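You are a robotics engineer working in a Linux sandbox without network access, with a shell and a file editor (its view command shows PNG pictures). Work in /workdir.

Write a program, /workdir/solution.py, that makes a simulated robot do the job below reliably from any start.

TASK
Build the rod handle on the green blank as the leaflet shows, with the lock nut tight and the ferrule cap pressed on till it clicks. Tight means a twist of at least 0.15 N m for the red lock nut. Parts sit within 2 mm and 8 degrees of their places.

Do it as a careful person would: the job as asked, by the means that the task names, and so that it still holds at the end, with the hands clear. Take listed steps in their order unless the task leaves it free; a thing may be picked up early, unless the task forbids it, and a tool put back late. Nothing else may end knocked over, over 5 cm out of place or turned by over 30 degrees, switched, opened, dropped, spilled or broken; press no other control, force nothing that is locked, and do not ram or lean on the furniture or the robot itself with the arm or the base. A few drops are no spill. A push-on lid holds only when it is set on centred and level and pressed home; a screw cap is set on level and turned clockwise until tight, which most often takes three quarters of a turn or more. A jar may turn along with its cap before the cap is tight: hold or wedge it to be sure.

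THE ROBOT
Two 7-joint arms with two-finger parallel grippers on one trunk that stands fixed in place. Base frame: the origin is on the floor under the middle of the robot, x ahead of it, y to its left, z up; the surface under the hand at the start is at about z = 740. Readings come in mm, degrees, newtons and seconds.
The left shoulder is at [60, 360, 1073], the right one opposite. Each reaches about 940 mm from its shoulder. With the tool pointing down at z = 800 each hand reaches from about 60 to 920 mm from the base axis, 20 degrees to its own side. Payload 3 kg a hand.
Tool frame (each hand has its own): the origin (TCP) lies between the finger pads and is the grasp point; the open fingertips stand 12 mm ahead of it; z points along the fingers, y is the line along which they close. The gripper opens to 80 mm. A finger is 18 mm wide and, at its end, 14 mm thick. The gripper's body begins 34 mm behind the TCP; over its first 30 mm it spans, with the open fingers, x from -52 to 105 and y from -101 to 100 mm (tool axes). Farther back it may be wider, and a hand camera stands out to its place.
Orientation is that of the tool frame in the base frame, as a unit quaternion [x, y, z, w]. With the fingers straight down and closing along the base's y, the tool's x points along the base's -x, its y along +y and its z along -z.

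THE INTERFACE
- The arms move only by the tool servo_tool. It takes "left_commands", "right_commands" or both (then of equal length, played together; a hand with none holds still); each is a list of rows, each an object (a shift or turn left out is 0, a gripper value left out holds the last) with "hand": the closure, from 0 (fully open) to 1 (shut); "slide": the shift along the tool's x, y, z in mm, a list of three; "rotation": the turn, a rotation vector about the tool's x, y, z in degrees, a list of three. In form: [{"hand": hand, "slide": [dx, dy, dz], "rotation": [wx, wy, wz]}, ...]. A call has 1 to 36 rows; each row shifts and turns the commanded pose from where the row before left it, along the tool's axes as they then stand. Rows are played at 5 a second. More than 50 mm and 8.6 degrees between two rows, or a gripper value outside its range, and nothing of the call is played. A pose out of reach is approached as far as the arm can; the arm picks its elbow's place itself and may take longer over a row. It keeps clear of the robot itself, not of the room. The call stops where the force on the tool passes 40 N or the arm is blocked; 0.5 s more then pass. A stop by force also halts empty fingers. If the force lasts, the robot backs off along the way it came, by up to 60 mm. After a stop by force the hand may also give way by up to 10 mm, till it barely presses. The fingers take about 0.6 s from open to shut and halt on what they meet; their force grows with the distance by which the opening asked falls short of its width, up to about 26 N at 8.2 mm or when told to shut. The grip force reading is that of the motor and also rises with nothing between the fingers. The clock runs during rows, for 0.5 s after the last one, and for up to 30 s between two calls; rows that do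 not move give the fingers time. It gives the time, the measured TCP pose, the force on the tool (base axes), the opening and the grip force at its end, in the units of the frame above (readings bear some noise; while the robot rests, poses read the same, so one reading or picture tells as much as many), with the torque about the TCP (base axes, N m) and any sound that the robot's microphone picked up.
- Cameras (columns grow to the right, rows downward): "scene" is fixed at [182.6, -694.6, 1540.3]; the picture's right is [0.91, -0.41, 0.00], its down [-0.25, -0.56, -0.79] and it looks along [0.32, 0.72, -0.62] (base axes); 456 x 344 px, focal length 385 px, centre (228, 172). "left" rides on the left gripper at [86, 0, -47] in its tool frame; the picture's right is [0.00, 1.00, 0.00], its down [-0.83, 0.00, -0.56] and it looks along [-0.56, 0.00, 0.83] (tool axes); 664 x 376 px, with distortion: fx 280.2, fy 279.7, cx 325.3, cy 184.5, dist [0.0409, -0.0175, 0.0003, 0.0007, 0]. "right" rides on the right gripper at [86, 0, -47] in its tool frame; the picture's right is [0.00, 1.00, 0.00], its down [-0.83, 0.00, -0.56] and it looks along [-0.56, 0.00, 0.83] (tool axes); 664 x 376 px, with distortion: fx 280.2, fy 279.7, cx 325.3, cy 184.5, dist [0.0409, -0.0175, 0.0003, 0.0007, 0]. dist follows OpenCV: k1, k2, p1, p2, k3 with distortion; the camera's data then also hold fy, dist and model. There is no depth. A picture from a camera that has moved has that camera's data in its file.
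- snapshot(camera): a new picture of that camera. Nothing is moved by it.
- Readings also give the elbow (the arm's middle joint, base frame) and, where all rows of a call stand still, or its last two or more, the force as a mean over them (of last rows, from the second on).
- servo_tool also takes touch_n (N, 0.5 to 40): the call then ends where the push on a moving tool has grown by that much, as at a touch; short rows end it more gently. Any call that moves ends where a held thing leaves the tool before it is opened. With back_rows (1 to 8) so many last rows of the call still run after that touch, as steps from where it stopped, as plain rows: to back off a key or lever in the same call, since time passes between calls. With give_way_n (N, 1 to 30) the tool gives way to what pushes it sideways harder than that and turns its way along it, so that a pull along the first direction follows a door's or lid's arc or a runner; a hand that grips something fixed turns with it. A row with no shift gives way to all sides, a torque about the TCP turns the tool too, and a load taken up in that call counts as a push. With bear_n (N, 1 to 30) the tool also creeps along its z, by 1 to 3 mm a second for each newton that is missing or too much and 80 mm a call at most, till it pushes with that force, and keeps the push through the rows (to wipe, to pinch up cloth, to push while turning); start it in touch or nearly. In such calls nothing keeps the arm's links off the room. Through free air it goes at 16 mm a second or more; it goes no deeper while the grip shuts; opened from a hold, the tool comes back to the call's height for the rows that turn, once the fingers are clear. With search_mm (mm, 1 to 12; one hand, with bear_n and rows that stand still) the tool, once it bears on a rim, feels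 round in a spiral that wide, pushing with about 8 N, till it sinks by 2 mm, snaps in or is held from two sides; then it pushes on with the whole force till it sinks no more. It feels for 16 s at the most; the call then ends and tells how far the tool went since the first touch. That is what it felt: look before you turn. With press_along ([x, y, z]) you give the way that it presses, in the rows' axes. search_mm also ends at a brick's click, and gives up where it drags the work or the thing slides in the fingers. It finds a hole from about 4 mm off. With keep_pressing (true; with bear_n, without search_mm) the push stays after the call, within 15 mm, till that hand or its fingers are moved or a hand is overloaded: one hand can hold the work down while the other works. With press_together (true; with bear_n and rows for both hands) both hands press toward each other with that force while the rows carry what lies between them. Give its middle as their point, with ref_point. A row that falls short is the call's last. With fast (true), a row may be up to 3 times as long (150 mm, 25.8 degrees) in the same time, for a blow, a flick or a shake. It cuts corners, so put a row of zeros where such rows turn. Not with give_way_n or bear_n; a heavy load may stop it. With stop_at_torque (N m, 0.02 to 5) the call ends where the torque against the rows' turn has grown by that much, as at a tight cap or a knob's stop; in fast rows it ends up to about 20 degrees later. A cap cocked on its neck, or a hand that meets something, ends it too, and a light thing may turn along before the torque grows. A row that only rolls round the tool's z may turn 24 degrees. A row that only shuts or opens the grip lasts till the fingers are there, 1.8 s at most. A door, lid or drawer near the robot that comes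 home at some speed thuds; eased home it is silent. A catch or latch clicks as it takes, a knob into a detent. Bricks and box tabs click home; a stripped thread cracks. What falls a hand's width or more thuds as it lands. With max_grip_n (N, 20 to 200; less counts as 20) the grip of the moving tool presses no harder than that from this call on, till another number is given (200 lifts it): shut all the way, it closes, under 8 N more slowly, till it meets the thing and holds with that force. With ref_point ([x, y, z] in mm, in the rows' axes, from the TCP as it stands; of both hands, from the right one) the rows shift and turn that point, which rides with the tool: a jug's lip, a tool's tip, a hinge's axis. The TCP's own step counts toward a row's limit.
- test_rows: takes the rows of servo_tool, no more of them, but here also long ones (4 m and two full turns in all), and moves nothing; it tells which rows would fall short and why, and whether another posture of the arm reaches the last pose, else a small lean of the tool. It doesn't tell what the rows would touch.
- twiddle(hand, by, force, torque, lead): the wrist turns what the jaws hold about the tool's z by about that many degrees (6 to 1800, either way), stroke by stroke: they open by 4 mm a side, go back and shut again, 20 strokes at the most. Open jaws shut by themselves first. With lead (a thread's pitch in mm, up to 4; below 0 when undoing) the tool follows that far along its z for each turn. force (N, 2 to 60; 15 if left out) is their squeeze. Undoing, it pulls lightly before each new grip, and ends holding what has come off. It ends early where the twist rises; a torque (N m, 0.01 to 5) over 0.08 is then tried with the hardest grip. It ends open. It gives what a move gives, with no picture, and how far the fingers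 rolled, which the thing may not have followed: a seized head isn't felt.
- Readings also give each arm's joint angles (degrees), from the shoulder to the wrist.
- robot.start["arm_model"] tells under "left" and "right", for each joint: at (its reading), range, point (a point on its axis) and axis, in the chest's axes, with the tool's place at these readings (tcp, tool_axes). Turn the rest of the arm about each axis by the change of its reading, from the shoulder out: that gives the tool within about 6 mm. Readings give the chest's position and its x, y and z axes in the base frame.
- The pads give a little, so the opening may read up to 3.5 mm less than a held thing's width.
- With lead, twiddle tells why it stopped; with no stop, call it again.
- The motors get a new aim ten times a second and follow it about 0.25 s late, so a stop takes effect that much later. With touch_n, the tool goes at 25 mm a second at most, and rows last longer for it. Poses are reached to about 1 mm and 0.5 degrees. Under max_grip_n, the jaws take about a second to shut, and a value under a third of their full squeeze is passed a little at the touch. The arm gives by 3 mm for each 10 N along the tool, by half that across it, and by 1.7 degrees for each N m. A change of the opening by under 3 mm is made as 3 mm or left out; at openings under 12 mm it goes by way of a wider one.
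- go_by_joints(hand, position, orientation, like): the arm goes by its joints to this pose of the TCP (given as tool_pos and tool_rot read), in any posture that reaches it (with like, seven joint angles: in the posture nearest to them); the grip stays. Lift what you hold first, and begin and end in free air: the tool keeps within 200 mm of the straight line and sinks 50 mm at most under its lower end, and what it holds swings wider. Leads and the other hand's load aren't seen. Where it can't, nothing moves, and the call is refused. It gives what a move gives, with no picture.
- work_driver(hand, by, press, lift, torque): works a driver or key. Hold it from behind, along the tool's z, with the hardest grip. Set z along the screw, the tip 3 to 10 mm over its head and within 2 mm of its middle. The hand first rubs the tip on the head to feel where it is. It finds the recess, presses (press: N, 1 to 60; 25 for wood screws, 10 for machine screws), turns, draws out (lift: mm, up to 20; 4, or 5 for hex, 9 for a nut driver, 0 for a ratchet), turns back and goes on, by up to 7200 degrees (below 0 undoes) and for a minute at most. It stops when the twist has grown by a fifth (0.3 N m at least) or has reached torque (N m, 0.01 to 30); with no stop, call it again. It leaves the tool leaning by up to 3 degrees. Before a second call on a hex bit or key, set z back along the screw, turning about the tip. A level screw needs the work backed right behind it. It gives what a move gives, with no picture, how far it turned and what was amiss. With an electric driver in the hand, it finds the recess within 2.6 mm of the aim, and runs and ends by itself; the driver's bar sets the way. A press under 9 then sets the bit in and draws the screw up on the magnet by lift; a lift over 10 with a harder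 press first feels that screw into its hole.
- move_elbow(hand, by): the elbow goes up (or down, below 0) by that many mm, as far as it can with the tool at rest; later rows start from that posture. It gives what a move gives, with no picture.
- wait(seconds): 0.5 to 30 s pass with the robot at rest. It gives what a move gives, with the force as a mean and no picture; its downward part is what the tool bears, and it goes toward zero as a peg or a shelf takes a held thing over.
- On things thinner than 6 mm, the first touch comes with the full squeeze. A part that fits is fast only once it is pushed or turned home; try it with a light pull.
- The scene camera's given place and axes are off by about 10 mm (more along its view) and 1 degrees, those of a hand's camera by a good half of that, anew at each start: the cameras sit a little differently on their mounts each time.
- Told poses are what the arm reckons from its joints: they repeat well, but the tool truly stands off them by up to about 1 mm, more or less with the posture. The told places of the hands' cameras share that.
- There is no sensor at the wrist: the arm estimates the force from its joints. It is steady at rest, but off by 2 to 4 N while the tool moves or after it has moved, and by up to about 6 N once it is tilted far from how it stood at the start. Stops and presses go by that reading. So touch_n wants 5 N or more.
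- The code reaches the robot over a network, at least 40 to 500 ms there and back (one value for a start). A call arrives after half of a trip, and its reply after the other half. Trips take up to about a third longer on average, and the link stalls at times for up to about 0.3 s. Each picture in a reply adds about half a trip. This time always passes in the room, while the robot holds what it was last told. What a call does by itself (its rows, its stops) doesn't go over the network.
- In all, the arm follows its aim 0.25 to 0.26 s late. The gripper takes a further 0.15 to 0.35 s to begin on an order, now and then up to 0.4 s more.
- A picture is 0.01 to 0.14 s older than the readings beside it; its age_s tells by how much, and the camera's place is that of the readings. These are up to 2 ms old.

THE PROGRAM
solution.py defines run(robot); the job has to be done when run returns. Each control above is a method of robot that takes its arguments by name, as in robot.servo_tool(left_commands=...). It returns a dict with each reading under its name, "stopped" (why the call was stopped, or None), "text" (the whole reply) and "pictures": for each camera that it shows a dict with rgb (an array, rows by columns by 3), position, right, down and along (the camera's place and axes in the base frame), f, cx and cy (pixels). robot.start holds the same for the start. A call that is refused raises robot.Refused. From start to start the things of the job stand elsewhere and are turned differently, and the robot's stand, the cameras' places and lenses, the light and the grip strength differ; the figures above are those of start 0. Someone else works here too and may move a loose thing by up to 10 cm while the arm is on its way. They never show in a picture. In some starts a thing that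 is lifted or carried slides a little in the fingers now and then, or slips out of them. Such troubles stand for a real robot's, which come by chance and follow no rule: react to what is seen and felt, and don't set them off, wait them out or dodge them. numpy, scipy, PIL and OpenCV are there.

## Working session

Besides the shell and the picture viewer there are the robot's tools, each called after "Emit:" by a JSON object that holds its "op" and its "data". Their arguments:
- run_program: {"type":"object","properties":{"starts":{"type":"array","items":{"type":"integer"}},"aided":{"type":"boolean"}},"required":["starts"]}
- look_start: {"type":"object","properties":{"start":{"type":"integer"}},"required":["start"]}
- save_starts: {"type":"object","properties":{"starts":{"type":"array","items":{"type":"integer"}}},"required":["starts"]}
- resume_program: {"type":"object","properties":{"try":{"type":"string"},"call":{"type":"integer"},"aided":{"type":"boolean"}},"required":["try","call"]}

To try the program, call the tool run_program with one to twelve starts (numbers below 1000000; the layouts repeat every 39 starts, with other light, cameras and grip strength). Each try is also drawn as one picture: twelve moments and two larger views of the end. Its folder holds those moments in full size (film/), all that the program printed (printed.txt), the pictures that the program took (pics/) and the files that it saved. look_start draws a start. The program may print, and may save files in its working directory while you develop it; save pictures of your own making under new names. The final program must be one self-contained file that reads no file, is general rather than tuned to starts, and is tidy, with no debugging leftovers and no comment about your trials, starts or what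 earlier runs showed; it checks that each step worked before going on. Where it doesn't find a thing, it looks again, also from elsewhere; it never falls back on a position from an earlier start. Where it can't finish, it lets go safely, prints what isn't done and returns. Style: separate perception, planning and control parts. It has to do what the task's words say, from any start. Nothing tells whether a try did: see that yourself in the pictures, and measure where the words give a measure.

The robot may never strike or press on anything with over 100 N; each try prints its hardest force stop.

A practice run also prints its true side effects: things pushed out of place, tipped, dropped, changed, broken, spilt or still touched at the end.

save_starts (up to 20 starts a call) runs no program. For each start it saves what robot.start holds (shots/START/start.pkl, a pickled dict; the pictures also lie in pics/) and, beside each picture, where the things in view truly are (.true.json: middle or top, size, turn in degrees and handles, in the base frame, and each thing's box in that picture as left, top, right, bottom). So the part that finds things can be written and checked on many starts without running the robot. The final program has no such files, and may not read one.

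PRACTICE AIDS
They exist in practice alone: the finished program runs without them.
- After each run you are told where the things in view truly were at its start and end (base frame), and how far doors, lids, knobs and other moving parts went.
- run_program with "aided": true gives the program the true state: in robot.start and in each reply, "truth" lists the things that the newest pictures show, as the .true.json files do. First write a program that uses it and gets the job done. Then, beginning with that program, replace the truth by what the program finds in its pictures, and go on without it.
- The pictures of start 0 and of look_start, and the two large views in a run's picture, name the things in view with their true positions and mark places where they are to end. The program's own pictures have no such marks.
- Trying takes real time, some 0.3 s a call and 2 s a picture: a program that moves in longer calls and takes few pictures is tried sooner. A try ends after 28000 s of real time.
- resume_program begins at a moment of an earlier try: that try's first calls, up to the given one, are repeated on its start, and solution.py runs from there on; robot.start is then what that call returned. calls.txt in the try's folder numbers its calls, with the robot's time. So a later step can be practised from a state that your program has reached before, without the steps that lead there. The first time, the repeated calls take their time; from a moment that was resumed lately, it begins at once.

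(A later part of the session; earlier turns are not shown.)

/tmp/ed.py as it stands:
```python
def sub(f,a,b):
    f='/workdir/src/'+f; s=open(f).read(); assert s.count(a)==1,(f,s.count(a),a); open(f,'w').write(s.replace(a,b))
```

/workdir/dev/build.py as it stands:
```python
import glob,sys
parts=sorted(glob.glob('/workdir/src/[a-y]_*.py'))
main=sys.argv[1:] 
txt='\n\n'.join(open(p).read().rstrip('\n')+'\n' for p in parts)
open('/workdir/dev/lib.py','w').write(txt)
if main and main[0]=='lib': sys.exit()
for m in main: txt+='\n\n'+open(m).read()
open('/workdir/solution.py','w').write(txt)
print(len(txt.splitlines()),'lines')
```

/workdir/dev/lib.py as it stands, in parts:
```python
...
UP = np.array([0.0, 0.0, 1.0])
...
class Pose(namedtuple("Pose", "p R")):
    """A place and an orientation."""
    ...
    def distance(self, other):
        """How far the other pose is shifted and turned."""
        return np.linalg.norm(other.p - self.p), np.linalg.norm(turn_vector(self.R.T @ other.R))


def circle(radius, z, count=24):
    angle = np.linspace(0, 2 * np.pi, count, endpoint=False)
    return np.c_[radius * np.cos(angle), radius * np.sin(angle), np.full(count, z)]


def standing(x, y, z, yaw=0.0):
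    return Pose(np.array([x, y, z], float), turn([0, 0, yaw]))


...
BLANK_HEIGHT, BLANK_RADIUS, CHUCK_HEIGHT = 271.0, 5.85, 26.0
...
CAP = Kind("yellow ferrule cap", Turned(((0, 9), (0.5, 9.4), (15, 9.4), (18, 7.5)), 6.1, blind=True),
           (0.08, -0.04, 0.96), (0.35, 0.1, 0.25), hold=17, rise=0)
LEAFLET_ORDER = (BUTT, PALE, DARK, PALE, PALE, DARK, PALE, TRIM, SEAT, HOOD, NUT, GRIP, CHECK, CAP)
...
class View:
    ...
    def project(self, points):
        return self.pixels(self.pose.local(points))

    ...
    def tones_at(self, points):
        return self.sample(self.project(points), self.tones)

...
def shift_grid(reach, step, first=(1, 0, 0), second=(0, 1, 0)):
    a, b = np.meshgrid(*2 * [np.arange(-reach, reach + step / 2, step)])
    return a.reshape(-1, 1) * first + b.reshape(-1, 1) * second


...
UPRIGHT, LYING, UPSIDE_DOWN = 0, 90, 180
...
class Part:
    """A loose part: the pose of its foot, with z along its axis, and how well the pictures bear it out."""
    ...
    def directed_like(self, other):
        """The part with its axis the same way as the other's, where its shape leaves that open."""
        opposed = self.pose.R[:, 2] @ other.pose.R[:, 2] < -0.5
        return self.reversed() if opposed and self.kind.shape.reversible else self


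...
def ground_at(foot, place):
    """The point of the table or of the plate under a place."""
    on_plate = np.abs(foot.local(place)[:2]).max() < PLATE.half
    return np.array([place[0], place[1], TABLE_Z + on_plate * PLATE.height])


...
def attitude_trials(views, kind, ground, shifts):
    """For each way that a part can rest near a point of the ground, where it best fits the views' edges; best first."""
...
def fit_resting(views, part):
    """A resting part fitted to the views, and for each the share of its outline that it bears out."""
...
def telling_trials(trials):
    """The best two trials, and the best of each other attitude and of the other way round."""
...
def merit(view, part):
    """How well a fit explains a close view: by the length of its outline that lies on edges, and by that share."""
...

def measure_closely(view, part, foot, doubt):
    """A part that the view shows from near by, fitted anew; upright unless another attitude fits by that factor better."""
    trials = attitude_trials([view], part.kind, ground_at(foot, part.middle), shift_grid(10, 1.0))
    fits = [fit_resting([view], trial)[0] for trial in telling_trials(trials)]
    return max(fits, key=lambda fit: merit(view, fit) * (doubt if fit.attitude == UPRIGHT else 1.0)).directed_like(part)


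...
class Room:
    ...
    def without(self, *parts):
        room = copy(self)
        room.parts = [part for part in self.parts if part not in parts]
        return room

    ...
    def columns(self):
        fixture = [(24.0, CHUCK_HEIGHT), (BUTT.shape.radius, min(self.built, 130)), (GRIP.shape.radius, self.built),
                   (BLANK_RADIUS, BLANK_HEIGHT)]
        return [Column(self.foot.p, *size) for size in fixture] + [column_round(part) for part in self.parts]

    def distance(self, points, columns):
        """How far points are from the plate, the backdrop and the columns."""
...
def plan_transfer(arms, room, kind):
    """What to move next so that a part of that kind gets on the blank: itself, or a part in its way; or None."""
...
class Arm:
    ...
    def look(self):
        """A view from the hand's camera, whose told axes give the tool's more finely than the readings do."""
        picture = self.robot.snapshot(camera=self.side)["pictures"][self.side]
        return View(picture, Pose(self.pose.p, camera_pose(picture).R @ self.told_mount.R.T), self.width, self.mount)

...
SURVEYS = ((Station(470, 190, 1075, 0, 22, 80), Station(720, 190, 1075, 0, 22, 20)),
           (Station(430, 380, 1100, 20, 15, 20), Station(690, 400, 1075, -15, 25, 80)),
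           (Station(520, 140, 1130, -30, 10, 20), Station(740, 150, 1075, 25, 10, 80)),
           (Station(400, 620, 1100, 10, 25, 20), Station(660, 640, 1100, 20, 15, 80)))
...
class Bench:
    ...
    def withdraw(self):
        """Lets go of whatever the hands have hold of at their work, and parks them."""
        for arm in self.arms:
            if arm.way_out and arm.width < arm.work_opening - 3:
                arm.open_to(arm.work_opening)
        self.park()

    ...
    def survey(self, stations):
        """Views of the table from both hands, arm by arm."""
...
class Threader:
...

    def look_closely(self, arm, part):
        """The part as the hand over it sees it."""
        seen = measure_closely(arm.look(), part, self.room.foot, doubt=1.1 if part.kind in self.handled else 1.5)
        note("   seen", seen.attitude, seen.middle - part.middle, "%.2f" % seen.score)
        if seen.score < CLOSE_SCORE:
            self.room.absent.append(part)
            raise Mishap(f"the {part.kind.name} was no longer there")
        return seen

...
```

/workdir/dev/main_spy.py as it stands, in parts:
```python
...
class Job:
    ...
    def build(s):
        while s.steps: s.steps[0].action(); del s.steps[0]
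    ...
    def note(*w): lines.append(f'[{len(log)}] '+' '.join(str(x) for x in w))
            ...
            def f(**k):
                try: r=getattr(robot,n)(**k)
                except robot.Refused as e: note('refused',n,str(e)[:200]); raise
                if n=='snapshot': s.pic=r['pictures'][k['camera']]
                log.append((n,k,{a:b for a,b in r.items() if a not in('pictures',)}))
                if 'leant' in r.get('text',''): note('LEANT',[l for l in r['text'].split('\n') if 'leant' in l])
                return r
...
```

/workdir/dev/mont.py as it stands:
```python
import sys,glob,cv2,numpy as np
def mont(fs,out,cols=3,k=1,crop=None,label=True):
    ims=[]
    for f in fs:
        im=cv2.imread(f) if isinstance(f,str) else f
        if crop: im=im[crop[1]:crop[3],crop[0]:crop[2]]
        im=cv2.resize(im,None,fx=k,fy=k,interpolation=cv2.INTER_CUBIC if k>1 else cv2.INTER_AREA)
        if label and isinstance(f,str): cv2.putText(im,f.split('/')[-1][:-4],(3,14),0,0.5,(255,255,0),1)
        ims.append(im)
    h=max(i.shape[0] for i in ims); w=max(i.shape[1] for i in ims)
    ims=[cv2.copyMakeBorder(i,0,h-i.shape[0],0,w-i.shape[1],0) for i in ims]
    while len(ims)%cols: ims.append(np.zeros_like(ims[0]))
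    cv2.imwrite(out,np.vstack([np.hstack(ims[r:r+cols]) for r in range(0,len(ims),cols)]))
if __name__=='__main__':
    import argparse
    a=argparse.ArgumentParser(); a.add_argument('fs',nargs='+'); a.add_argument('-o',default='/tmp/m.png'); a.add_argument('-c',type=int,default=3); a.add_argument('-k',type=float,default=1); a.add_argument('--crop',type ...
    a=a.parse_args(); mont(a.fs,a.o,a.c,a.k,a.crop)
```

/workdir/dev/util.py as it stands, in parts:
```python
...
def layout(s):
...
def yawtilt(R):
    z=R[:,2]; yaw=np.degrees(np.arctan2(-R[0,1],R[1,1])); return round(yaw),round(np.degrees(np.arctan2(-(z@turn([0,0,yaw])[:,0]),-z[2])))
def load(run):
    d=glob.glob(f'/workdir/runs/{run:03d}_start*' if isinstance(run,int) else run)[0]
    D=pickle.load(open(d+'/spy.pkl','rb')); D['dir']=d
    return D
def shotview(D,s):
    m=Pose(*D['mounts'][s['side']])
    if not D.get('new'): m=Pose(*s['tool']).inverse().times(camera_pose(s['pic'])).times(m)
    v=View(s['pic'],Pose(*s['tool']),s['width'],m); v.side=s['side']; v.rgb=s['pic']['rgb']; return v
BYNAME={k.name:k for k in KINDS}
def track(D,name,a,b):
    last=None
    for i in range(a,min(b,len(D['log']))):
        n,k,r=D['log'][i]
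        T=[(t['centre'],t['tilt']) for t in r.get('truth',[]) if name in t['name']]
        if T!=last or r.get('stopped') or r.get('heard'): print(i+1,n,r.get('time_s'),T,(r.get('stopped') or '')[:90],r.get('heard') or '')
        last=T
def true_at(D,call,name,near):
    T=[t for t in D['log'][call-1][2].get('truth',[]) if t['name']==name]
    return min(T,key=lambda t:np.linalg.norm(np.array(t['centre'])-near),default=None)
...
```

Emit:
{"op": "resume_program", "data": {"try": "021_start26", "call": 229, "aided": true}}

```text
start 26: the program ran to its end; ended at 1218 s after 306 calls; force stops 0; side effects: none; picture: runs/029_start26/film.png
truly, at the start (base frame, mm): rubber butt ring middle [613.0, 262.0, 749.0], turned 125.0 degrees; pale cork ring middle [374.0, 263.0, 746.0], turned 152.0 degrees; dark cork ring middle [469.0, 230.0, 746.0], turned -165.0 degrees; pale cork ring middle [703.0, -10.0, 746.0], turned 15.0 degrees; pale cork ring middle [473.0, 310.0, 746.0], turned -6.0 degrees; dark cork ring middle [500.0, 165.0, 746.0], turned 86.0 degrees; pale cork ring middle [788.0, 5.0, 746.0], turned 98.0 degrees; gold trim ring middle [545.0, 235.0, 744.0], turned -84.0 degrees; reel seat middle [535.0, 83.0, 777.0], turned 135.0 degrees; sliding hood middle [498.0, -37.0, 747.0], turned 170.0 degrees; tapered fore grip middle [711.0, 241.0, 757.0], turned -45.0 degrees; winding check middle [624.0, -106.0, 744.0], turned 133.0 degrees; red lock nut middle [510.0, -182.0, 746.0], turned -102.0 degrees; yellow ferrule cap middle [699.0, 76.0, 749.0], turned 80.0 degrees
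truly, at the end (base frame, mm): rubber butt ring middle [615.0, 70.0, 775.0], turned 110.0 degrees; pale cork ring middle [615.0, 70.0, 828.0], turned 105.0 degrees; dark cork ring middle [615.0, 70.0, 803.0], turned 146.0 degrees; pale cork ring middle [615.0, 70.0, 815.0], turned 12.0 degrees; pale cork ring middle [615.0, 70.0, 790.0], turned 9.0 degrees; dark cork ring middle [615.0, 70.0, 841.0], turned 78.0 degrees; pale cork ring middle [615.0, 70.0, 853.0], turned 126.0 degrees; gold trim ring middle [615.0, 70.0, 864.0], turned -113.0 degrees; reel seat middle [615.0, 70.0, 905.0], turned -2.0 degrees; sliding hood middle [615.0, 69.0, 916.0], turned 60.0 degrees; tapered fore grip middle [615.0, 70.0, 959.0], turned -74.0 degrees; winding check middle [615.0, 70.0, 980.0], turned 117.0 degrees; red lock nut middle [615.0, 70.0, 929.0], turned 129.0 degrees; yellow ferrule cap middle [615.0, 70.0, 1008.0], turned 141.0 degrees
left 0 calls 305 pics 47 cpu 71 touches 1 []
```

```bash
cd /workdir; cut -c1-190 runs/029_start26/notes.txt; cat > /tmp/a.py <<'E'
from util import *
D=load('runs/029_start26'); track(D,'lock nut',60,135)
E
dev/py /tmp/a.py | cut -c1-130 | tail -22
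```

```text
[29] parts 4 of 4 [] []
[31] red lock nut 0 right cost 3.2 leeway 93 (70, -28)
[32]    seen 0 [0.7 0.7 0. ] 0.63
[35]    again [0.2 0.9 0. ] 0.45
[37]    grip [-0.1  0.3  0.1] 27.0
[41]    set down (90,) [360.    0.  756.6] (120, 56) [-0.6 -0.4  1.4] stopped in row 14 (right hand): the force on the tool changed by as much as was asked; the commanded pose now lies on th
[45] red lock nut 90 right cost 3.3 leeway 104 (120, -28)
[46]    seen 90 [1.7 2.8 0. ] 0.75
[49]    again [-0.2  0.9  0. ] 0.54
[51]    grip [-0.   0.8 -0.3] 27.4
[55]    set down (180,) [360.    0.  756.6] (120, 56) [0.1 0.4 1.4] stopped in row 14 (right hand): the force on the tool changed by as much as was asked; the commanded pose now lies on the 
[65] parts 4 of 4 [] []
[67] red lock nut 0 right cost 0.5 leeway 158 (0, 0)
[68]    seen 0 [ 0.4 -0.4  0. ] 0.90
[71]    again [ 0.7 -0.1  0. ] 0.78
[73]    grip [-0.   0.   0.1] 27.0
[77]    sag -0.5 tip [ 0. -0.  0.]
[79]    down [ -0.3   0.4 -40.5] 27.0
[84]    inspect -6.0
[96]    sag 0.0 tip [-0.1 -0.2  0. ]
[98]    down [ -0.2   0.  -26.4] 27.0
[104]    inspect 0.0
[113] holder right 25.9
[221] twists [ 4.  4.  5.  5. -1.  0. -3. -5.  5.  4.  4.  1.  6. -3.  2.  0. -2. 26.  4. 11. 20.  8.  9.  7. 24. 22. 23.]
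[229]    nut 0.9237905537931596 0.37426222239579776
[232] tapered fore grip 0 left cost 0.2 leeway 38 (-45, 0)
[233]    seen 0 [ 0.3 -0.3  0. ] 0.69
[236]    again [-0.   0.2  0. ] 0.74
[238]    grip [0.1 0.3 0.4] 25.2
[242]    sag 0.0 tip [ 0.2 -0.1  0. ]
[244]    down [  0.1   0.2 -47.8] 25.2
[249]    inspect 0.0
[252] winding check 0 left cost 0.3 leeway 53 (-60, 0)
[253]    seen 0 [ 1.  -0.7  0. ] 0.65
[256]    again [ 0.6 -0.5  0. ] 0.57
[258]    grip [-0.2 -0.2  0.1] 21.1
[262]    sag 0.0 tip [0.1 0.1 0. ]
[264]    down [  0.2  -0.2 -33.1] 21.1
[269]    inspect 0.0
[272] yellow ferrule cap 0 left cost 8.3 leeway 9 (170, -24)
[273]    seen 0 [-0.3  0.2  0. ] 0.75
[276]    again [-0.3 -0.   0. ] 0.68
[278]    grip [-0.   0.4  0.4] 18.1
[282]    sag -0.5 tip [0.5 0.5 0. ]
[284]    touch at [-0.2 -0.4 -2.7]
[285]    search [ -1.1  -0.7 -10.9] stopped in row 3 (left hand): it sank and bears again, or is held from two sides; the commanded pose is now the measured one
[285]    down [ -1.1  -0.7 -10.9] 18.1
[290]    inspect 0.0
[295] press 14 [ 615.2   70.3 1029.7] None None
[296] press 22 [ 615.2   69.8 1028.8] snap None
61 snapshot None [([361.0, 0.0, 746.0], 180)]  
73 servo_tool 644.9 [([361.0, 0.0, 747.0], 180)]  
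74 servo_tool 647.8 [([360.0, 0.0, 1084.0], 180)]  
75 go_by_joints 650.3 [([615.0, 71.0, 1084.0], 180)]  
76 servo_tool 653.5 [([614.0, 71.0, 1042.0], 180)]  
78 servo_tool 655.8 [([614.0, 70.0, 1028.0], 180)]  
79 servo_tool 659.1 [([614.0, 71.0, 977.0], 180)]  
80 servo_tool 661.0 [([615.0, 70.0, 929.0], 180)]  
91 servo_tool 696.3 [([614.0, 69.0, 1041.0], 180)]  
92 servo_tool 697.9 [([643.0, 103.0, 1173.0], 180)]  
93 go_by_joints 702.3 [([394.0, 480.0, 1148.0], 100)]  
94 go_by_joints 705.6 [([615.0, 70.0, 1175.0], 0)]  
95 servo_tool 708.5 [([615.0, 70.0, 1043.0], 0)]  
97 servo_tool 710.8 [([615.0, 70.0, 1029.0], 0)]  
98 servo_tool 713.5 [([615.0, 70.0, 992.0], 0)]  
99 servo_tool 715.5 [([615.0, 70.0, 935.0], 0)]  
114 servo_tool 774.0 [([615.0, 69.0, 935.0], 0)]  
115 servo_tool 777.9 [([615.0, 70.0, 935.0], 0)]  
119 servo_tool 788.1 [([615.0, 70.0, 934.0], 0)]  
131 servo_tool 818.0 [([615.0, 70.0, 933.0], 0)]  
```

```bash
cd /workdir
cat > dev/w_full.py <<'E'
def work(job):
    try: job.build()
    finally:
        job.bench.withdraw(); job.bench.survey(SURVEYS[0])
        print('tilts',{t['name'][-9:]:t['tilt'] for n,k,r in job.log[-12:] for t in r.get('truth',[]) if t['tilt']>4})
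E
python3 dev/build.py dev/main_spy.py dev/w_full.py
```

```text
2227 lines
```

Emit:
{"op": "run_program", "data": {"starts": [74,77,72,3,7], "aided": true}}

```text
start 74: the program ran to its end; ended at 956 s after 464 calls; force stops 0; side effects: none; picture: runs/030_start74/film.png
truly, at the start (base frame, mm): rubber butt ring middle [580.0, -177.0, 749.0], turned -104.0 degrees; pale cork ring middle [665.0, -190.0, 746.0], turned -106.0 degrees; dark cork ring middle [698.0, 267.0, 746.0], turned 108.0 degrees; pale cork ring middle [648.0, 87.0, 746.0], turned 38.0 degrees; pale cork ring middle [624.0, 28.0, 746.0], turned -13.0 degrees; dark cork ring middle [637.0, 228.0, 746.0], turned -113.0 degrees; pale cork ring middle [741.0, -84.0, 746.0], turned 30.0 degrees; gold trim ring middle [500.0, -112.0, 744.0], turned -114.0 degrees; reel seat middle [486.0, -42.0, 777.0], turned -169.0 degrees; sliding hood middle [666.0, -256.0, 747.0], turned 160.0 degrees; tapered fore grip middle [340.0, -295.0, 757.0], turned -29.0 degrees; winding check middle [739.0, -246.0, 744.0], turned 50.0 degrees; red lock nut middle [785.0, -193.0, 746.0], turned 136.0 degrees; yellow ferrule cap middle [624.0, -358.0, 749.0], turned -32.0 degrees
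truly, at the end (base frame, mm): rubber butt ring middle [615.0, -80.0, 775.0], turned -116.0 degrees; pale cork ring middle [615.0, -80.0, 828.0], turned -142.0 degrees; dark cork ring middle [615.0, -80.0, 841.0], turned 56.0 degrees; pale cork ring middle [615.0, -80.0, 790.0], turned -6.0 degrees; pale cork ring middle [615.0, -80.0, 815.0], turned -13.0 degrees; dark cork ring middle [615.0, -80.0, 803.0], turned -111.0 degrees; pale cork ring middle [615.0, -79.0, 853.0], turned 60.0 degrees; gold trim ring middle [615.0, -80.0, 864.0], turned -134.0 degrees; reel seat middle [615.0, -79.0, 905.0], turned -174.0 degrees; sliding hood middle [615.0, -80.0, 916.0], turned -178.0 degrees; tapered fore grip middle [615.0, -79.0, 959.0], turned 45.0 degrees; winding check middle [615.0, -80.0, 980.0], turned 81.0 degrees; red lock nut middle [615.0, -79.0, 929.0], turned 174.0 degrees
tilts {}
left 0 calls 464 pics 88 cpu 34 touches 1 ['[51] MISHAP the rubber butt ring was no longer there']

start 77: the program ran to its end; ended at 1003 s after 462 calls; force stops 0; side effects: none; picture: runs/030_start77/film.png
truly, at the start (base frame, mm): rubber butt ring middle [611.0, -22.0, 749.0], turned 4.0 degrees; pale cork ring middle [641.0, 91.0, 746.0], turned 99.0 degrees; dark cork ring middle [798.0, -101.0, 746.0], turned 131.0 degrees; pale cork ring middle [789.0, 318.0, 746.0], turned 67.0 degrees; pale cork ring middle [852.0, 195.0, 746.0], turned -143.0 degrees; dark cork ring middle [733.0, 252.0, 746.0], turned -179.0 degrees; pale cork ring middle [693.0, 403.0, 746.0], turned 32.0 degrees; gold trim ring middle [709.0, -119.0, 744.0], turned -70.0 degrees; reel seat middle [920.0, -156.0, 777.0], turned -128.0 degrees; sliding hood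 middle [721.0, -207.0, 747.0], turned 116.0 degrees; tapered fore grip middle [644.0, -88.0, 757.0], turned -129.0 degrees; winding check middle [739.0, -265.0, 744.0], turned 92.0 degrees; red lock nut middle [723.0, 164.0, 746.0], turned -42.0 degrees; yellow ferrule cap middle [791.0, -306.0, 749.0], turned 151.0 degrees
truly, at the end (base frame, mm): rubber butt ring middle [715.0, 20.0, 775.0], turned 0.0 degrees; pale cork ring middle [715.0, 20.0, 828.0], turned 80.0 degrees; dark cork ring middle [715.0, 20.0, 841.0], turned 100.0 degrees; pale cork ring middle [715.0, 20.0, 790.0], turned 25.0 degrees; pale cork ring middle [715.0, 20.0, 853.0], turned -168.0 degrees; dark cork ring middle [715.0, 20.0, 803.0], turned 169.0 degrees; pale cork ring middle [715.0, 20.0, 815.0], turned 29.0 degrees; gold trim ring middle [715.0, 20.0, 864.0], turned -70.0 degrees; reel seat middle [715.0, 20.0, 905.0], turned -138.0 degrees; sliding hood middle [715.0, 20.0, 916.0], turned 51.0 degrees; tapered fore grip middle [715.0, 20.0, 959.0], turned -115.0 degrees; winding check middle [715.0, 20.0, 980.0], turned 100.0 degrees; red lock nut middle [715.0, 20.0, 929.0], turned -69.0 degrees; yellow ferrule cap middle [715.0, 20.0, 1008.0], turned 165.0 degrees
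tilts {}
left 0 calls 462 pics 83 cpu 29 touches 2 []

start 72: the program ran to its end; ended at 1140 s after 515 calls; force stops 0; side effects: none; picture: runs/030_start72/film.png
truly, at the start (base frame, mm): rubber butt ring middle [664.0, 251.0, 749.0], turned -57.0 degrees; pale cork ring middle [493.0, -213.0, 746.0], turned 85.0 degrees; dark cork ring middle [723.0, 61.0, 746.0], turned 123.0 degrees; pale cork ring middle [599.0, 132.0, 746.0], turned 27.0 degrees; pale cork ring middle [536.0, -32.0, 746.0], turned -109.0 degrees; dark cork ring middle [806.0, 96.0, 746.0], turned -56.0 degrees; pale cork ring middle [736.0, 175.0, 746.0], turned 92.0 degrees; gold trim ring middle [646.0, -265.0, 744.0], turned 140.0 degrees; reel seat middle [837.0, -85.0, 777.0], turned -13.0 degrees; sliding hood middle [622.0, -379.0, 747.0], turned 33.0 degrees; tapered fore grip middle [855.0, -226.0, 757.0], turned -24.0 degrees; winding check middle [759.0, -135.0, 744.0], turned -9.0 degrees; red lock nut middle [629.0, -10.0, 746.0], turned -53.0 degrees; yellow ferrule cap middle [831.0, -160.0, 749.0], turned -67.0 degrees
truly, at the end (base frame, mm): rubber butt ring middle [665.0, -130.0, 775.0], turned -86.0 degrees; pale cork ring middle [665.0, -130.0, 790.0], turned 116.0 degrees; dark cork ring middle [665.0, -130.0, 803.0], turned 103.0 degrees; pale cork ring middle [665.0, -130.0, 828.0], turned -1.0 degrees; pale cork ring middle [665.0, -130.0, 815.0], turned -118.0 degrees; dark cork ring middle [665.0, -130.0, 841.0], turned -88.0 degrees; pale cork ring middle [665.0, -130.0, 853.0], turned 81.0 degrees; gold trim ring middle [665.0, -130.0, 864.0], turned 135.0 degrees; reel seat middle [665.0, -129.0, 905.0], turned -94.0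 degrees; sliding hood middle [664.0, -129.0, 916.0], turned -70.0 degrees; tapered fore grip middle [665.0, -130.0, 959.0], turned 21.0 degrees; winding check middle [665.0, -130.0, 980.0], turned 6.0 degrees; red lock nut middle [665.0, -129.0, 929.0], turned -175.0 degrees; yellow ferrule cap middle [665.0, -130.0, 1008.0], turned -36.0 degrees
tilts {}
left 0 calls 515 pics 101 cpu 65 touches 1 ['[221] MISHAP the right arm was stopped on its way up: stopped in row 10 (right hand): the ']

start 3: the program ran to its end; ended at 1432 s after 618 calls; force stops 0; side effects: none; picture: runs/030_start3/film.png
truly, at the start (base frame, mm): rubber butt ring middle [722.0, 291.0, 749.0], turned -179.0 degrees; pale cork ring middle [842.0, 166.0, 746.0], turned -146.0 degrees; dark cork ring middle [733.0, 381.0, 746.0], turned 48.0 degrees; pale cork ring middle [752.0, -32.0, 746.0], turned -177.0 degrees; pale cork ring middle [767.0, 494.0, 746.0], turned -77.0 degrees; dark cork ring middle [647.0, 391.0, 746.0], turned 141.0 degrees; pale cork ring middle [658.0, 235.0, 746.0], turned -114.0 degrees; gold trim ring middle [514.0, 302.0, 744.0], turned -130.0 degrees; reel seat middle [664.0, 27.0, 777.0], turned -47.0 degrees; sliding hood middle [718.0, 238.0, 747.0], turned -25.0 degrees; tapered fore grip middle [497.0, 98.0, 757.0], turned -97.0 degrees; winding check middle [564.0, 73.0, 744.0], turned 168.0 degrees; red lock nut middle [602.0, -168.0, 746.0], turned 16.0 degrees; yellow ferrule cap middle [695.0, -154.0, 749.0], turned -116.0 degrees
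truly, at the end (base frame, mm): rubber butt ring middle [715.0, 120.0, 775.0], turned 152.0 degrees; pale cork ring middle [715.0, 120.0, 854.0], turned -176.0 degrees; dark cork ring middle [715.0, 120.0, 841.0], turned 40.0 degrees; pale cork ring middle [715.0, 120.0, 828.0], turned 177.0 degrees; pale cork ring middle [715.0, 120.0, 816.0], turned -100.0 degrees; dark cork ring middle [715.0, 120.0, 803.0], turned 142.0 degrees; pale cork ring middle [715.0, 120.0, 790.0], turned -100.0 degrees; gold trim ring middle [715.0, 120.0, 864.0], turned 170.0 degrees; reel seat middle [715.0, 120.0, 905.0], turned -39.0 degrees; sliding hood middle [715.0, 120.0, 916.0], turned -44.0 degrees; tapered fore grip middle [715.0, 120.0, 959.0], turned -119.0 degrees; winding check middle [715.0, 120.0, 980.0], turned 160.0 degrees; red lock nut middle [715.0, 120.0, 929.0], turned 14.0 degrees; yellow ferrule cap middle [715.0, 120.0, 1008.0], turned -34.0 degrees
tilts {}
left 0 calls 618 pics 138 cpu 406 touches 2 ['[79] MISHAP the left arm was stopped: stopped (left hand): the held thing left the tool; t', '[157] MISHAP the left arm was stopped on its way up: stopped in row 11 (left hand): the he', '[454] MISHAP the left arm was stopped on its way up: stopped in row 9 (left hand): the hel', '[507] MISHAP the left arm was stopped on its way up: stopped in row 11 (left hand): the he', '[531] MISHAP the left arm was stopped on its way up: stopped in row 10 (left hand): the he']

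start 7: the program ran to its end; ended at 1141 s after 515 calls; force stops 0; side effects: none; picture: runs/030_start7/film.png
truly, at the start (base frame, mm): rubber butt ring middle [578.0, 8.0, 749.0], turned 29.0 degrees; pale cork ring middle [695.0, 60.0, 746.0], turned 90.0 degrees; dark cork ring middle [524.0, 109.0, 746.0], turned 158.0 degrees; pale cork ring middle [749.0, 176.0, 746.0], turned -85.0 degrees; pale cork ring middle [810.0, 100.0, 746.0], turned 122.0 degrees; dark cork ring middle [846.0, -46.0, 746.0], turned 8.0 degrees; pale cork ring middle [595.0, -105.0, 746.0], turned -38.0 degrees; gold trim ring middle [755.0, 68.0, 744.0], turned -80.0 degrees; reel seat middle [647.0, -196.0, 777.0], turned 175.0 degrees; sliding hood middle [838.0, -222.0, 747.0], turned 5.0 degrees; tapered fore grip middle [731.0, -471.0, 757.0], turned -9.0 degrees; winding check middle [709.0, -236.0, 744.0], turned -17.0 degrees; red lock nut middle [585.0, -197.0, 746.0], turned 88.0 degrees; yellow ferrule cap middle [849.0, -143.0, 749.0], turned -179.0 degrees
truly, at the end (base frame, mm): rubber butt ring middle [715.0, -80.0, 775.0], turned 20.0 degrees; pale cork ring middle [715.0, -80.0, 815.0], turned 72.0 degrees; dark cork ring middle [716.0, -80.0, 803.0], turned 140.0 degrees; pale cork ring middle [715.0, -80.0, 828.0], turned -103.0 degrees; pale cork ring middle [715.0, -80.0, 853.0], turned 94.0 degrees; dark cork ring middle [715.0, -80.0, 841.0], turned -22.0 degrees; pale cork ring middle [715.0, -80.0, 790.0], turned -69.0 degrees; gold trim ring middle [715.0, -80.0, 864.0], turned -78.0 degrees; reel seat middle [715.0, -80.0, 905.0], turned 141.0 degrees; sliding hood middle [715.0, -80.0, 916.0], turned -61.0 degrees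; tapered fore grip middle [715.0, -80.0, 959.0], turned 6.0 degrees; winding check middle [715.0, -80.0, 980.0], turned -10.0 degrees; red lock nut middle [715.0, -80.0, 929.0], turned -39.0 degrees; yellow ferrule cap middle [715.0, -80.0, 1008.0], turned 165.0 degrees
tilts {}
left 0 calls 514 pics 98 cpu 47 touches 1 ['[273] MISHAP the right arm was stopped on its way up: stopped in row 11 (right hand): the ', '[293] MISHAP the left arm was stopped on its way up: stopped in row 10 (left hand): the he']
```

```bash
cd /workdir
cat > /tmp/a.py <<'E'
from util import *
D=load('runs/030_start74'); track(D,'ferrule',440,470)
E
dev/py /tmp/a.py | cut -c1-120 | tail -6; for s in 3 72 7; do echo == $s; grep -E "MISHAP|parts|set down|lead-in|failed|refused|inspect (None|[1-9-])|twists|press" runs/030_start$s/notes.txt | sed 's/stopped in row.*//; s/array//g; s/np.float64//g' | cut -c1-210; done
```

```text
441 servo_tool 919.1 [([614.0, -81.0, 1044.0], 0)]  
443 servo_tool 921.2 [([615.0, -81.0, 1030.0], 0)]  
444 servo_tool 923.0 [([615.0, -80.0, 1010.0], 0)]  
445 servo_tool 925.1 [([615.0, -80.0, 1009.0], 0)]  
454 servo_tool 939.8 [([615.0, -80.0, 1008.0], 0)]  
455 servo_tool 942.5 [([615.0, -80.0, 1008.0], 0)]  snap
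== 3
[48] parts 14 of 14 [] []
[79] MISHAP the left arm was stopped: stopped (left hand): the held thing left the tool; the commanded pose is now the measured one
[88] parts 13 of 13 [] []
[157] MISHAP the left arm was stopped on its way up: 
[168] parts 10 of 10 [] []
[396] twists [ 0.  1. -2.  1.  0.  3. -1.  0. -1.  2.  2. -4. -2.  8. -1. -1.  2. 17. 30. 31.]
[454] MISHAP the left arm was stopped on its way up: 
[465] parts 1 of 1 ['yellow ferrule cap'] [('yellow ferrule cap', 180, ([ 746.3, -310. ,  749. ]), 0.36)]
[472] parts 1 of 1 [] [('yellow ferrule cap', 180, ([ 746.1, -309.7,  749. ]), 0.42)]
[484]    set down (90,) [440.    0.  756.6] (-45, 56) [ 0.7 -0.   1.7] 
[494] parts 1 of 1 [] []
[507] MISHAP the left arm was stopped on its way up: 
[518] parts 1 of 1 [] []
[531] MISHAP the left arm was stopped on its way up: 
[542] parts 1 of 1 [] [('yellow ferrule cap', 180, ([506.1, -36.8, 749. ]), 0.45)]
[553] MISHAP the yellow ferrule cap did not rest as it was seen to
[563] parts 1 of 1 [] [('yellow ferrule cap', 180, ([506.2, -36.7, 749. ]), 0.44)]
[572] MISHAP the right arm was stopped on its way up: 
[583] parts 1 of 1 [] []
[608] press 14 [ 715.3  120.  1029.6] None None
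[609] press 22 [ 715.   120.2 1028.7] snap None
== 72
[48] parts 14 of 14 [] []
[221] MISHAP the right arm was stopped on its way up: 
[232] parts 6 of 6 [] [('reel seat', 90, ([ 825.5, -148.3,  751.9]), 0.46), ('yellow ferrule cap', 0, ([ 834.6, -166.7,  749. ]), 0.41)]
[244]    set down (90,) [420.   0. 758.] (135, -12) [-0.4  0.3  0.5] None
[254] parts 6 of 6 [] [('reel seat', 90, ([435.3, -15.7, 751.9]), 0.43)]
[266]    set down (0,) [420.    0.  799.3] (165, -40) [ 0.7 -0.1  0.5] None
[276] parts 6 of 6 [] []
[432] twists [ 4. -6. -5.  0. -1. -5.  1. -2.  2. -3.  0.  4.  1.  4.  4. -2. -1. 17. 10. 18. 31. 38.]
[505] press 14 [ 664.9 -130.  1029.6] None None
[506] press 22 [ 664.5 -130.1 1028.3] snap None
== 7
[48] parts 14 of 14 [] []
[252]    inspect 25.0
[273] MISHAP the right arm was stopped on its way up: 
[284] parts 4 of 4 [] [('red lock nut', 90, ([ 611.5, -210. ,  754. ]), 0.46)]
[293] MISHAP the left arm was stopped on its way up: 
[304] parts 4 of 4 [] []
[323]    inspect -6.0
[330] refused go_by_joints it found no way there; nothing moved
[431] twists [ 2. -6.  3.  4.  1. -3. -1.  1.  0.  3.  0. -4. -1. -2. -0. -2.  1. 34. 30. 22.]
[504] press 14 [ 715.4  -79.6 1030.1] None None
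[505] press 22 [ 714.9  -79.8 1029. ] snap None
```

View /workdir/runs/030_start74/film.png

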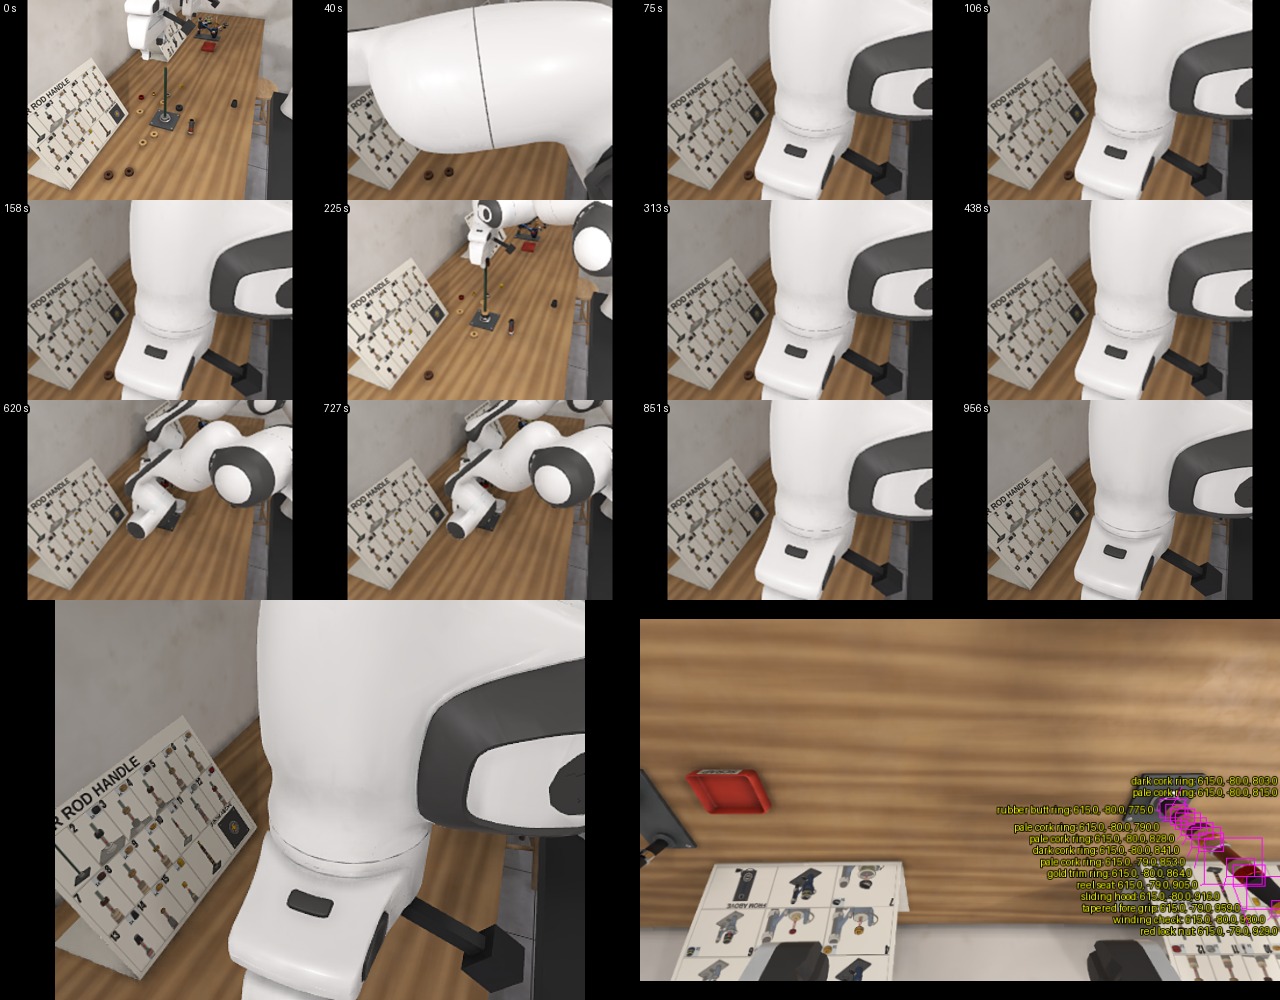

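```bash
cd /workdir; sed -n '/^\[465\]/,/^\[58[0-9]\] parts/p' runs/030_start3/notes.txt | sed 's/stopped in row.*//; s/array//g' | cut -c1-130; cat > /tmp/a.py <<'E'
from util import *
D=load('runs/030_start3'); track(D,'ferrule',484,585)
foot=Pose(*D['feet']['left']); ims=[]
for s in D['shots']:
    if s['tag']=='look_closely' and s['call']>465:
        v=shotview(D,s); n,pose=s['loc']['part']; part=Part(CAP,Pose(*pose)); T=true_at(D,s['call'],n,part.middle)
        fits=[fit_resting([v],tr)[0] for tr in telling_trials(attitude_trials([v],CAP,ground_at(foot,part.middle),shift_grid(10,1.0)))]
        print(s['call'],yawtilt(v.tool.R),'prior',part.attitude,'true',T and T['tilt'],[(f.attitude,round(f.score,2),round(float(merit(v,f)),2)) for f in fits])
        c=v.project(part.middle).astype(int); r=32
        im=cv2.resize(np.pad(v.rgb,((r,r),(r,r),(0,0)))[c[1]:c[1]+2*r,c[0]:c[0]+2*r,::-1],None,fx=3,fy=3,interpolation=cv2.INTER_CUBIC); cv2.putText(im,f"{s['call']} {T and T['tilt']}",(2,12),0,0.45,(0,255,0),1); ims.append(im)
cv2.imwrite('/tmp/o.png',np.hstack(ims))
E
dev/py /tmp/a.py | cut -c1-170; ls -la --time-style=full-iso runs/030*/notes.txt | cut -c30-
```

```text
[465] parts 1 of 1 ['yellow ferrule cap'] [('yellow ferrule cap', 180, ([ 746.3, -310. ,  749. ]), 0.36)]
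[472] parts 1 of 1 [] [('yellow ferrule cap', 180, ([ 746.1, -309.7,  749. ]), 0.42)]
[474] yellow ferrule cap 180 right cost 3.1 leeway 123 (5, -28)
[475]    seen 180 [0.4 0.8 0. ] 0.62
[478]    again [ 0.3 -0.   0. ] 0.60
[480]    grip [-0.  -0.2 -0.6] 17.8
[484]    set down (90,) [440.    0.  756.6] (-45, 56) [ 0.7 -0.   1.7] 
[494] parts 1 of 1 [] []
[496] yellow ferrule cap 0 left cost 0.5 leeway 159 (-120, 0)
[497]    seen 90 [-1.1 -0.3  0.4] 0.74
[500] yellow ferrule cap 90 left cost 3.6 leeway 172 (-44, -24)
[501]    seen 90 [ 0.2 -0.1  0. ] 0.82
[504]    again [ 0.7 -0.4  0. ] 0.73
[506]    grip [ 0.4 -0.4 -0.4] 17.8
[507] MISHAP the left arm was stopped on its way up: 
[518] parts 1 of 1 [] []
[520] yellow ferrule cap 0 left cost 0.5 leeway 99 (-120, 0)
[521]    seen 90 [-1.   1.4  0.4] 0.86
[524] yellow ferrule cap 90 left cost 3.4 leeway 132 (-58, -28)
[525]    seen 90 [ 0.4 -0.4  0. ] 0.82
[528]    again [ 0.2 -0.5  0. ] 0.69
[530]    grip [ 0.5 -0.8  0.3] 17.8
[531] MISHAP the left arm was stopped on its way up: 
[542] parts 1 of 1 [] [('yellow ferrule cap', 180, ([506.1, -36.8, 749. ]), 0.45)]
[544] yellow ferrule cap 180 left cost 3.3 leeway 95 (-105, -28)
[545]    seen 0 [-1.2 -2.3  0. ] 0.56
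[548] yellow ferrule cap 0 left cost 0.4 leeway 94 (-135, 0)
[549]    seen 180 [0.4 2.4 0. ] 0.74
[552] yellow ferrule cap 180 left cost 3.0 leeway 70 (-120, -28)
[553]    seen 0 [-1.  -2.4  0. ] 0.57
[553] MISHAP the yellow ferrule cap did not rest as it was seen to
[563] parts 1 of 1 [] [('yellow ferrule cap', 180, ([506.2, -36.7, 749. ]), 0.44)]
[565] yellow ferrule cap 180 right cost 3.2 leeway 135 (90, -28)
[566]    seen 180 [-0.3  1.7  0. ] 0.64
[569]    again [ 0.3 -0.2  0. ] 0.57
[571]    grip [-0.3  0.2  0.1] 17.8
[572] MISHAP the right arm was stopped on its way up: 
[583] parts 1 of 1 [] []
485 servo_tool 1070.9 [([437.0, -1.0, 749.0], 90)]  
493 snapshot None []  
497 snapshot None [([437.0, -1.0, 749.0], 90)]  
507 servo_tool 1123.4 [([431.0, 8.0, 754.0], 162)] stopped in row 11 (left hand): the held thing left the tool; the commanded pose is now the thud
508 servo_tool 1124.5 [([503.0, -102.0, 749.0], 90)]  
531 servo_tool 1175.4 [([506.0, -32.0, 751.0], 178)] stopped in row 10 (left hand): the held thing left the tool; the commanded pose is now the thud
532 servo_tool 1176.6 [([506.0, -37.0, 749.0], 180)]  
572 servo_tool 1346.2 [([522.0, -123.0, 749.0], 0)] stopped in row 7 (right hand): the held thing left the tool; the commanded pose is now the thud
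475 (5, -28) prior 180 true 180 [(180, 0.62, 4.36), (0, 0.54, 3.85), (90, 0.49, 2.92), (90, 0.55, 3.22), (90, 0.38, 2.98), (90, 0.45, 3.32)]
497 (-120, 0) prior 0 true 90 [(90, 0.74, 5.1), (90, 0.58, 3.98), (90, 0.25, 1.85), (90, 0.3, 2.06), (0, 0.29, 2.05), (180, 0.28, 2.15)]
501 (-45, -24) prior 90 true 90 [(90, 0.82, 6.1), (90, 0.56, 4.49), (0, 0.48, 3.5), (180, 0.4, 3.52), (90, 0.33, 2.03), (90, 0.31, 1.87)]
521 (-120, 0) prior 0 true 90 [(90, 0.86, 5.98), (90, 0.55, 3.94), (90, 0.38, 2.81), (90, 0.39, 2.86), (0, 0.31, 1.74), (180, 0.21, 1.59)]
525 (-58, -28) prior 90 true 90 [(90, 0.82, 6.15), (90, 0.59, 4.49), (0, 0.41, 2.62), (180, 0.37, 3.25), (90, 0.37, 2.28), (90, 0.3, 2.22)]
545 (-105, -28) prior 180 true 180 [(180, 0.53, 4.3), (0, 0.56, 4.26), (90, 0.4, 2.29), (90, 0.36, 2.2), (90, 0.38, 2.92), (90, 0.39, 3.2)]
549 (-135, 0) prior 0 true 180 [(180, 0.74, 5.6), (0, 0.65, 5.07), (90, 0.45, 2.82), (90, 0.42, 3.0), (90, 0.46, 2.53), (90, 0.45, 2.38)]
553 (-120, -28) prior 180 true 180 [(180, 0.54, 4.27), (0, 0.57, 4.67), (90, 0.44, 2.77), (90, 0.45, 2.71), (90, 0.44, 3.29), (90, 0.44, 3.2)]
566 (90, -28) prior 180 true 180 [(180, 0.64, 4.72), (0, 0.5, 3.82), (90, 0.58, 3.74), (90, 0.59, 3.55), (90, 0.37, 2.85), (90, 0.34, 2.49)]
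586 (-120, 0) prior 0 true 0 [(0, 0.72, 5.18), (90, 0.44, 3.18), (90, 0.32, 2.34), (180, 0.43, 3.11), (90, 0.46, 2.21), (90, 0.37, 2.23)]
 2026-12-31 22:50:20.729583825 +0000 runs/030_start3/notes.txt
 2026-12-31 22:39:55.306255418 +0000 runs/030_start7/notes.txt
 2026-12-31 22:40:52.847041384 +0000 runs/030_start72/notes.txt
 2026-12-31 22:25:49.466942527 +0000 runs/030_start74/notes.txt
 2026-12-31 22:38:16.949545378 +0000 runs/030_start77/notes.txt
```

View /tmp/o.png

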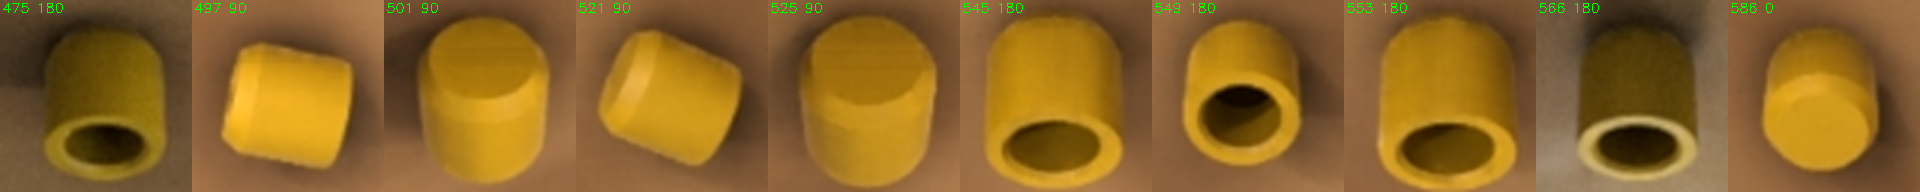

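```bash
cd /workdir; cat > /tmp/e3.py <<'E'
from ed import sub
sub('e_rfallen.py','''def measure_closely(view, part, foot, doubt):
    """A part that the view shows from near by, fitted anew; upright unless another attitude fits by that factor better."""
''','''def wrong_end_up(view, part):
    """Whether a standing part with a blind bore shows a hole on top where it should show none, or the reverse."""
    shape = part.kind.shape
    if not shape.blind or part.attitude == LYING:
        return False
    middle, rim = (view.tones_at(part.middle + circle(share * shape.radius, shape.height / 2))[:, 0].mean()
                   for share in (0.35, 0.8))
    note("   hole", part.attitude, middle - rim)
    return (middle < rim - 0.25) != (part.attitude == UPSIDE_DOWN)


def measure_closely(view, part, foot, doubt):
    """A part that the view shows from near by, fitted anew; it keeps its attitude unless another fits by that factor better."""
''')
sub('e_rfallen.py','''    return max(fits, key=lambda fit: merit(view, fit) * (doubt if fit.attitude == UPRIGHT else 1.0)).directed_like(part)''',
'''    merits = [merit(view, fit) * (doubt if fit.attitude == part.attitude else 1.0) * (0.5 if wrong_end_up(view, fit) else 1.0)
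              for fit in fits]
    return fits[np.argmax(merits)].directed_like(part)''')
sub('o_job.py','''        seen = measure_closely(arm.look(), part, self.room.foot, doubt=1.1 if part.kind in self.handled else 1.5)
''','''        as_laid_out = part.attitude == UPRIGHT and part.kind not in self.handled
        seen = measure_closely(arm.look(), part, self.room.foot, doubt=1.5 if as_laid_out else 1.05)
''')
E
cd /tmp && python3 e3.py; cd /workdir; python3 dev/build.py lib; cat > /tmp/a.py <<'E'
from util import *
import lib
H=[]; lib.note=lambda *w: H.append((w[1],round(float(w[2]),2)))
bad=0;n=0
for d in sorted(glob.glob('runs/02[4-9]*')+glob.glob('runs/030*')):
    D=load(d); foot=Pose(*D['feet']['left'])
    for s in D['shots']:
        if s['tag']!='look_closely': continue
        name,pose=s['loc']['part']; part=Part(BYNAME[name],Pose(*pose))
        if part.kind.shape.reversible and part.attitude==0: continue
        T=true_at(D,s['call'],name,part.middle)
        if not T or np.linalg.norm(np.array(T['centre'])-part.middle)>12: continue
        H.clear(); seen=measure_closely(shotview(D,s),part,foot,1.05); t=round(T['tilt']/90)*90; n+=1
        ok=seen.attitude==t or (part.kind.shape.reversible and {seen.attitude,t}=={0,180})
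        if not ok or part.kind is CAP: print(d[5:],s['call'],NK[name],'prior',part.attitude,'true',t,'seen',seen.attitude,H,'' if ok else 'WRONG')
print(n)
E
cat > dev/moved.py <<'E'
from util import *
rng=np.random.default_rng(int(sys.argv[1])); none=n=0
for s in map(int,sys.argv[1:]):
    room,arms=layout(s)
    for _ in range(8):
        i=rng.integers(len(room.parts)); old=room.parts[i]; k=old.kind
        a=rng.uniform(0,6.283); p=old.pose.p+rng.uniform(60,100)*np.array([np.cos(a),np.sin(a),0])
        r=room.without(old); r.parts=[q for q in r.parts if LEAFLET_ORDER.index(q.kind)>=LEAFLET_ORDER.index(k) and q.kind is not k]
        if room.without(old).distance((p+UP)[None],room.without(old).columns())[0]<k.shape.radius+5: continue
        r.parts.append(Part(k,standing(*p),1)); r.built=CHUCK_HEIGHT+sum(q.rise for q in LEAFLET_ORDER[:LEAFLET_ORDER.index(k)])
        tr=plan_transfer(arms,r,k); n+=1
        if not tr: none+=1; print(s,NK[k.name],p[:2].round(),'foot',room.foot.p[:2].round(),'gap',r.distance((p+UP)[None],[])[0].round(),flush=True)
print('none',none,'of',n)
E
(OMP_NUM_THREADS=1 dev/py dev/moved.py $(seq 0 38) > /tmp/f1.txt 2>&1 & OMP_NUM_THREADS=1 dev/py /tmp/a.py; wait); cat /tmp/f1.txt
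```

```text
024_start26 154 cap prior 0 true 0 seen 0 [(0, 0.12), (180, 0.13)] 
026_start55 467 cap prior 0 true 0 seen 0 [(0, 0.04), (180, 0.13)] 
029_start26 273 cap prior 0 true 0 seen 0 [(0, 0.13), (180, 0.13)] 
030_start3 448 cap prior 0 true 0 seen 0 [(0, 0.01), (180, -0.02)] 
030_start3 475 cap prior 180 true 180 seen 180 [(180, -1.19), (0, -0.39)] 
030_start3 497 cap prior 0 true 90 seen 90 [(0, 0.03), (180, 0.03)] 
030_start3 501 cap prior 90 true 90 seen 90 [(0, -0.06), (180, -0.06)] 
030_start3 521 cap prior 0 true 90 seen 90 [(0, 0.04), (180, 0.03)] 
030_start3 525 cap prior 90 true 90 seen 90 [(0, -0.0), (180, -0.04)] 
030_start3 545 cap prior 180 true 180 seen 180 [(180, -0.85), (0, -0.27)] 
030_start3 549 cap prior 0 true 180 seen 180 [(180, -1.26), (0, -0.73)] 
030_start3 553 cap prior 180 true 180 seen 180 [(180, -0.9), (0, -0.31)] 
030_start3 566 cap prior 180 true 180 seen 180 [(180, -1.65), (0, -1.61)] 
030_start3 586 cap prior 0 true 0 seen 0 [(0, 0.03), (180, 0.01)] 
030_start7 483 cap prior 0 true 0 seen 0 [(0, -0.01), (180, 0.05)] 
030_start72 484 cap prior 0 true 0 seen 0 [(0, 0.1), (180, 0.02)] 
030_start74 433 cap prior 0 true 0 seen 0 [(0, 0.0), (180, 0.1)] 
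030_start77 431 cap prior 0 true 0 seen 0 [(0, 0.05), (180, 0.03)] 
76
34 pale [898.  41.] foot [670.  75.] gap 81.0
none 1 of 225
```

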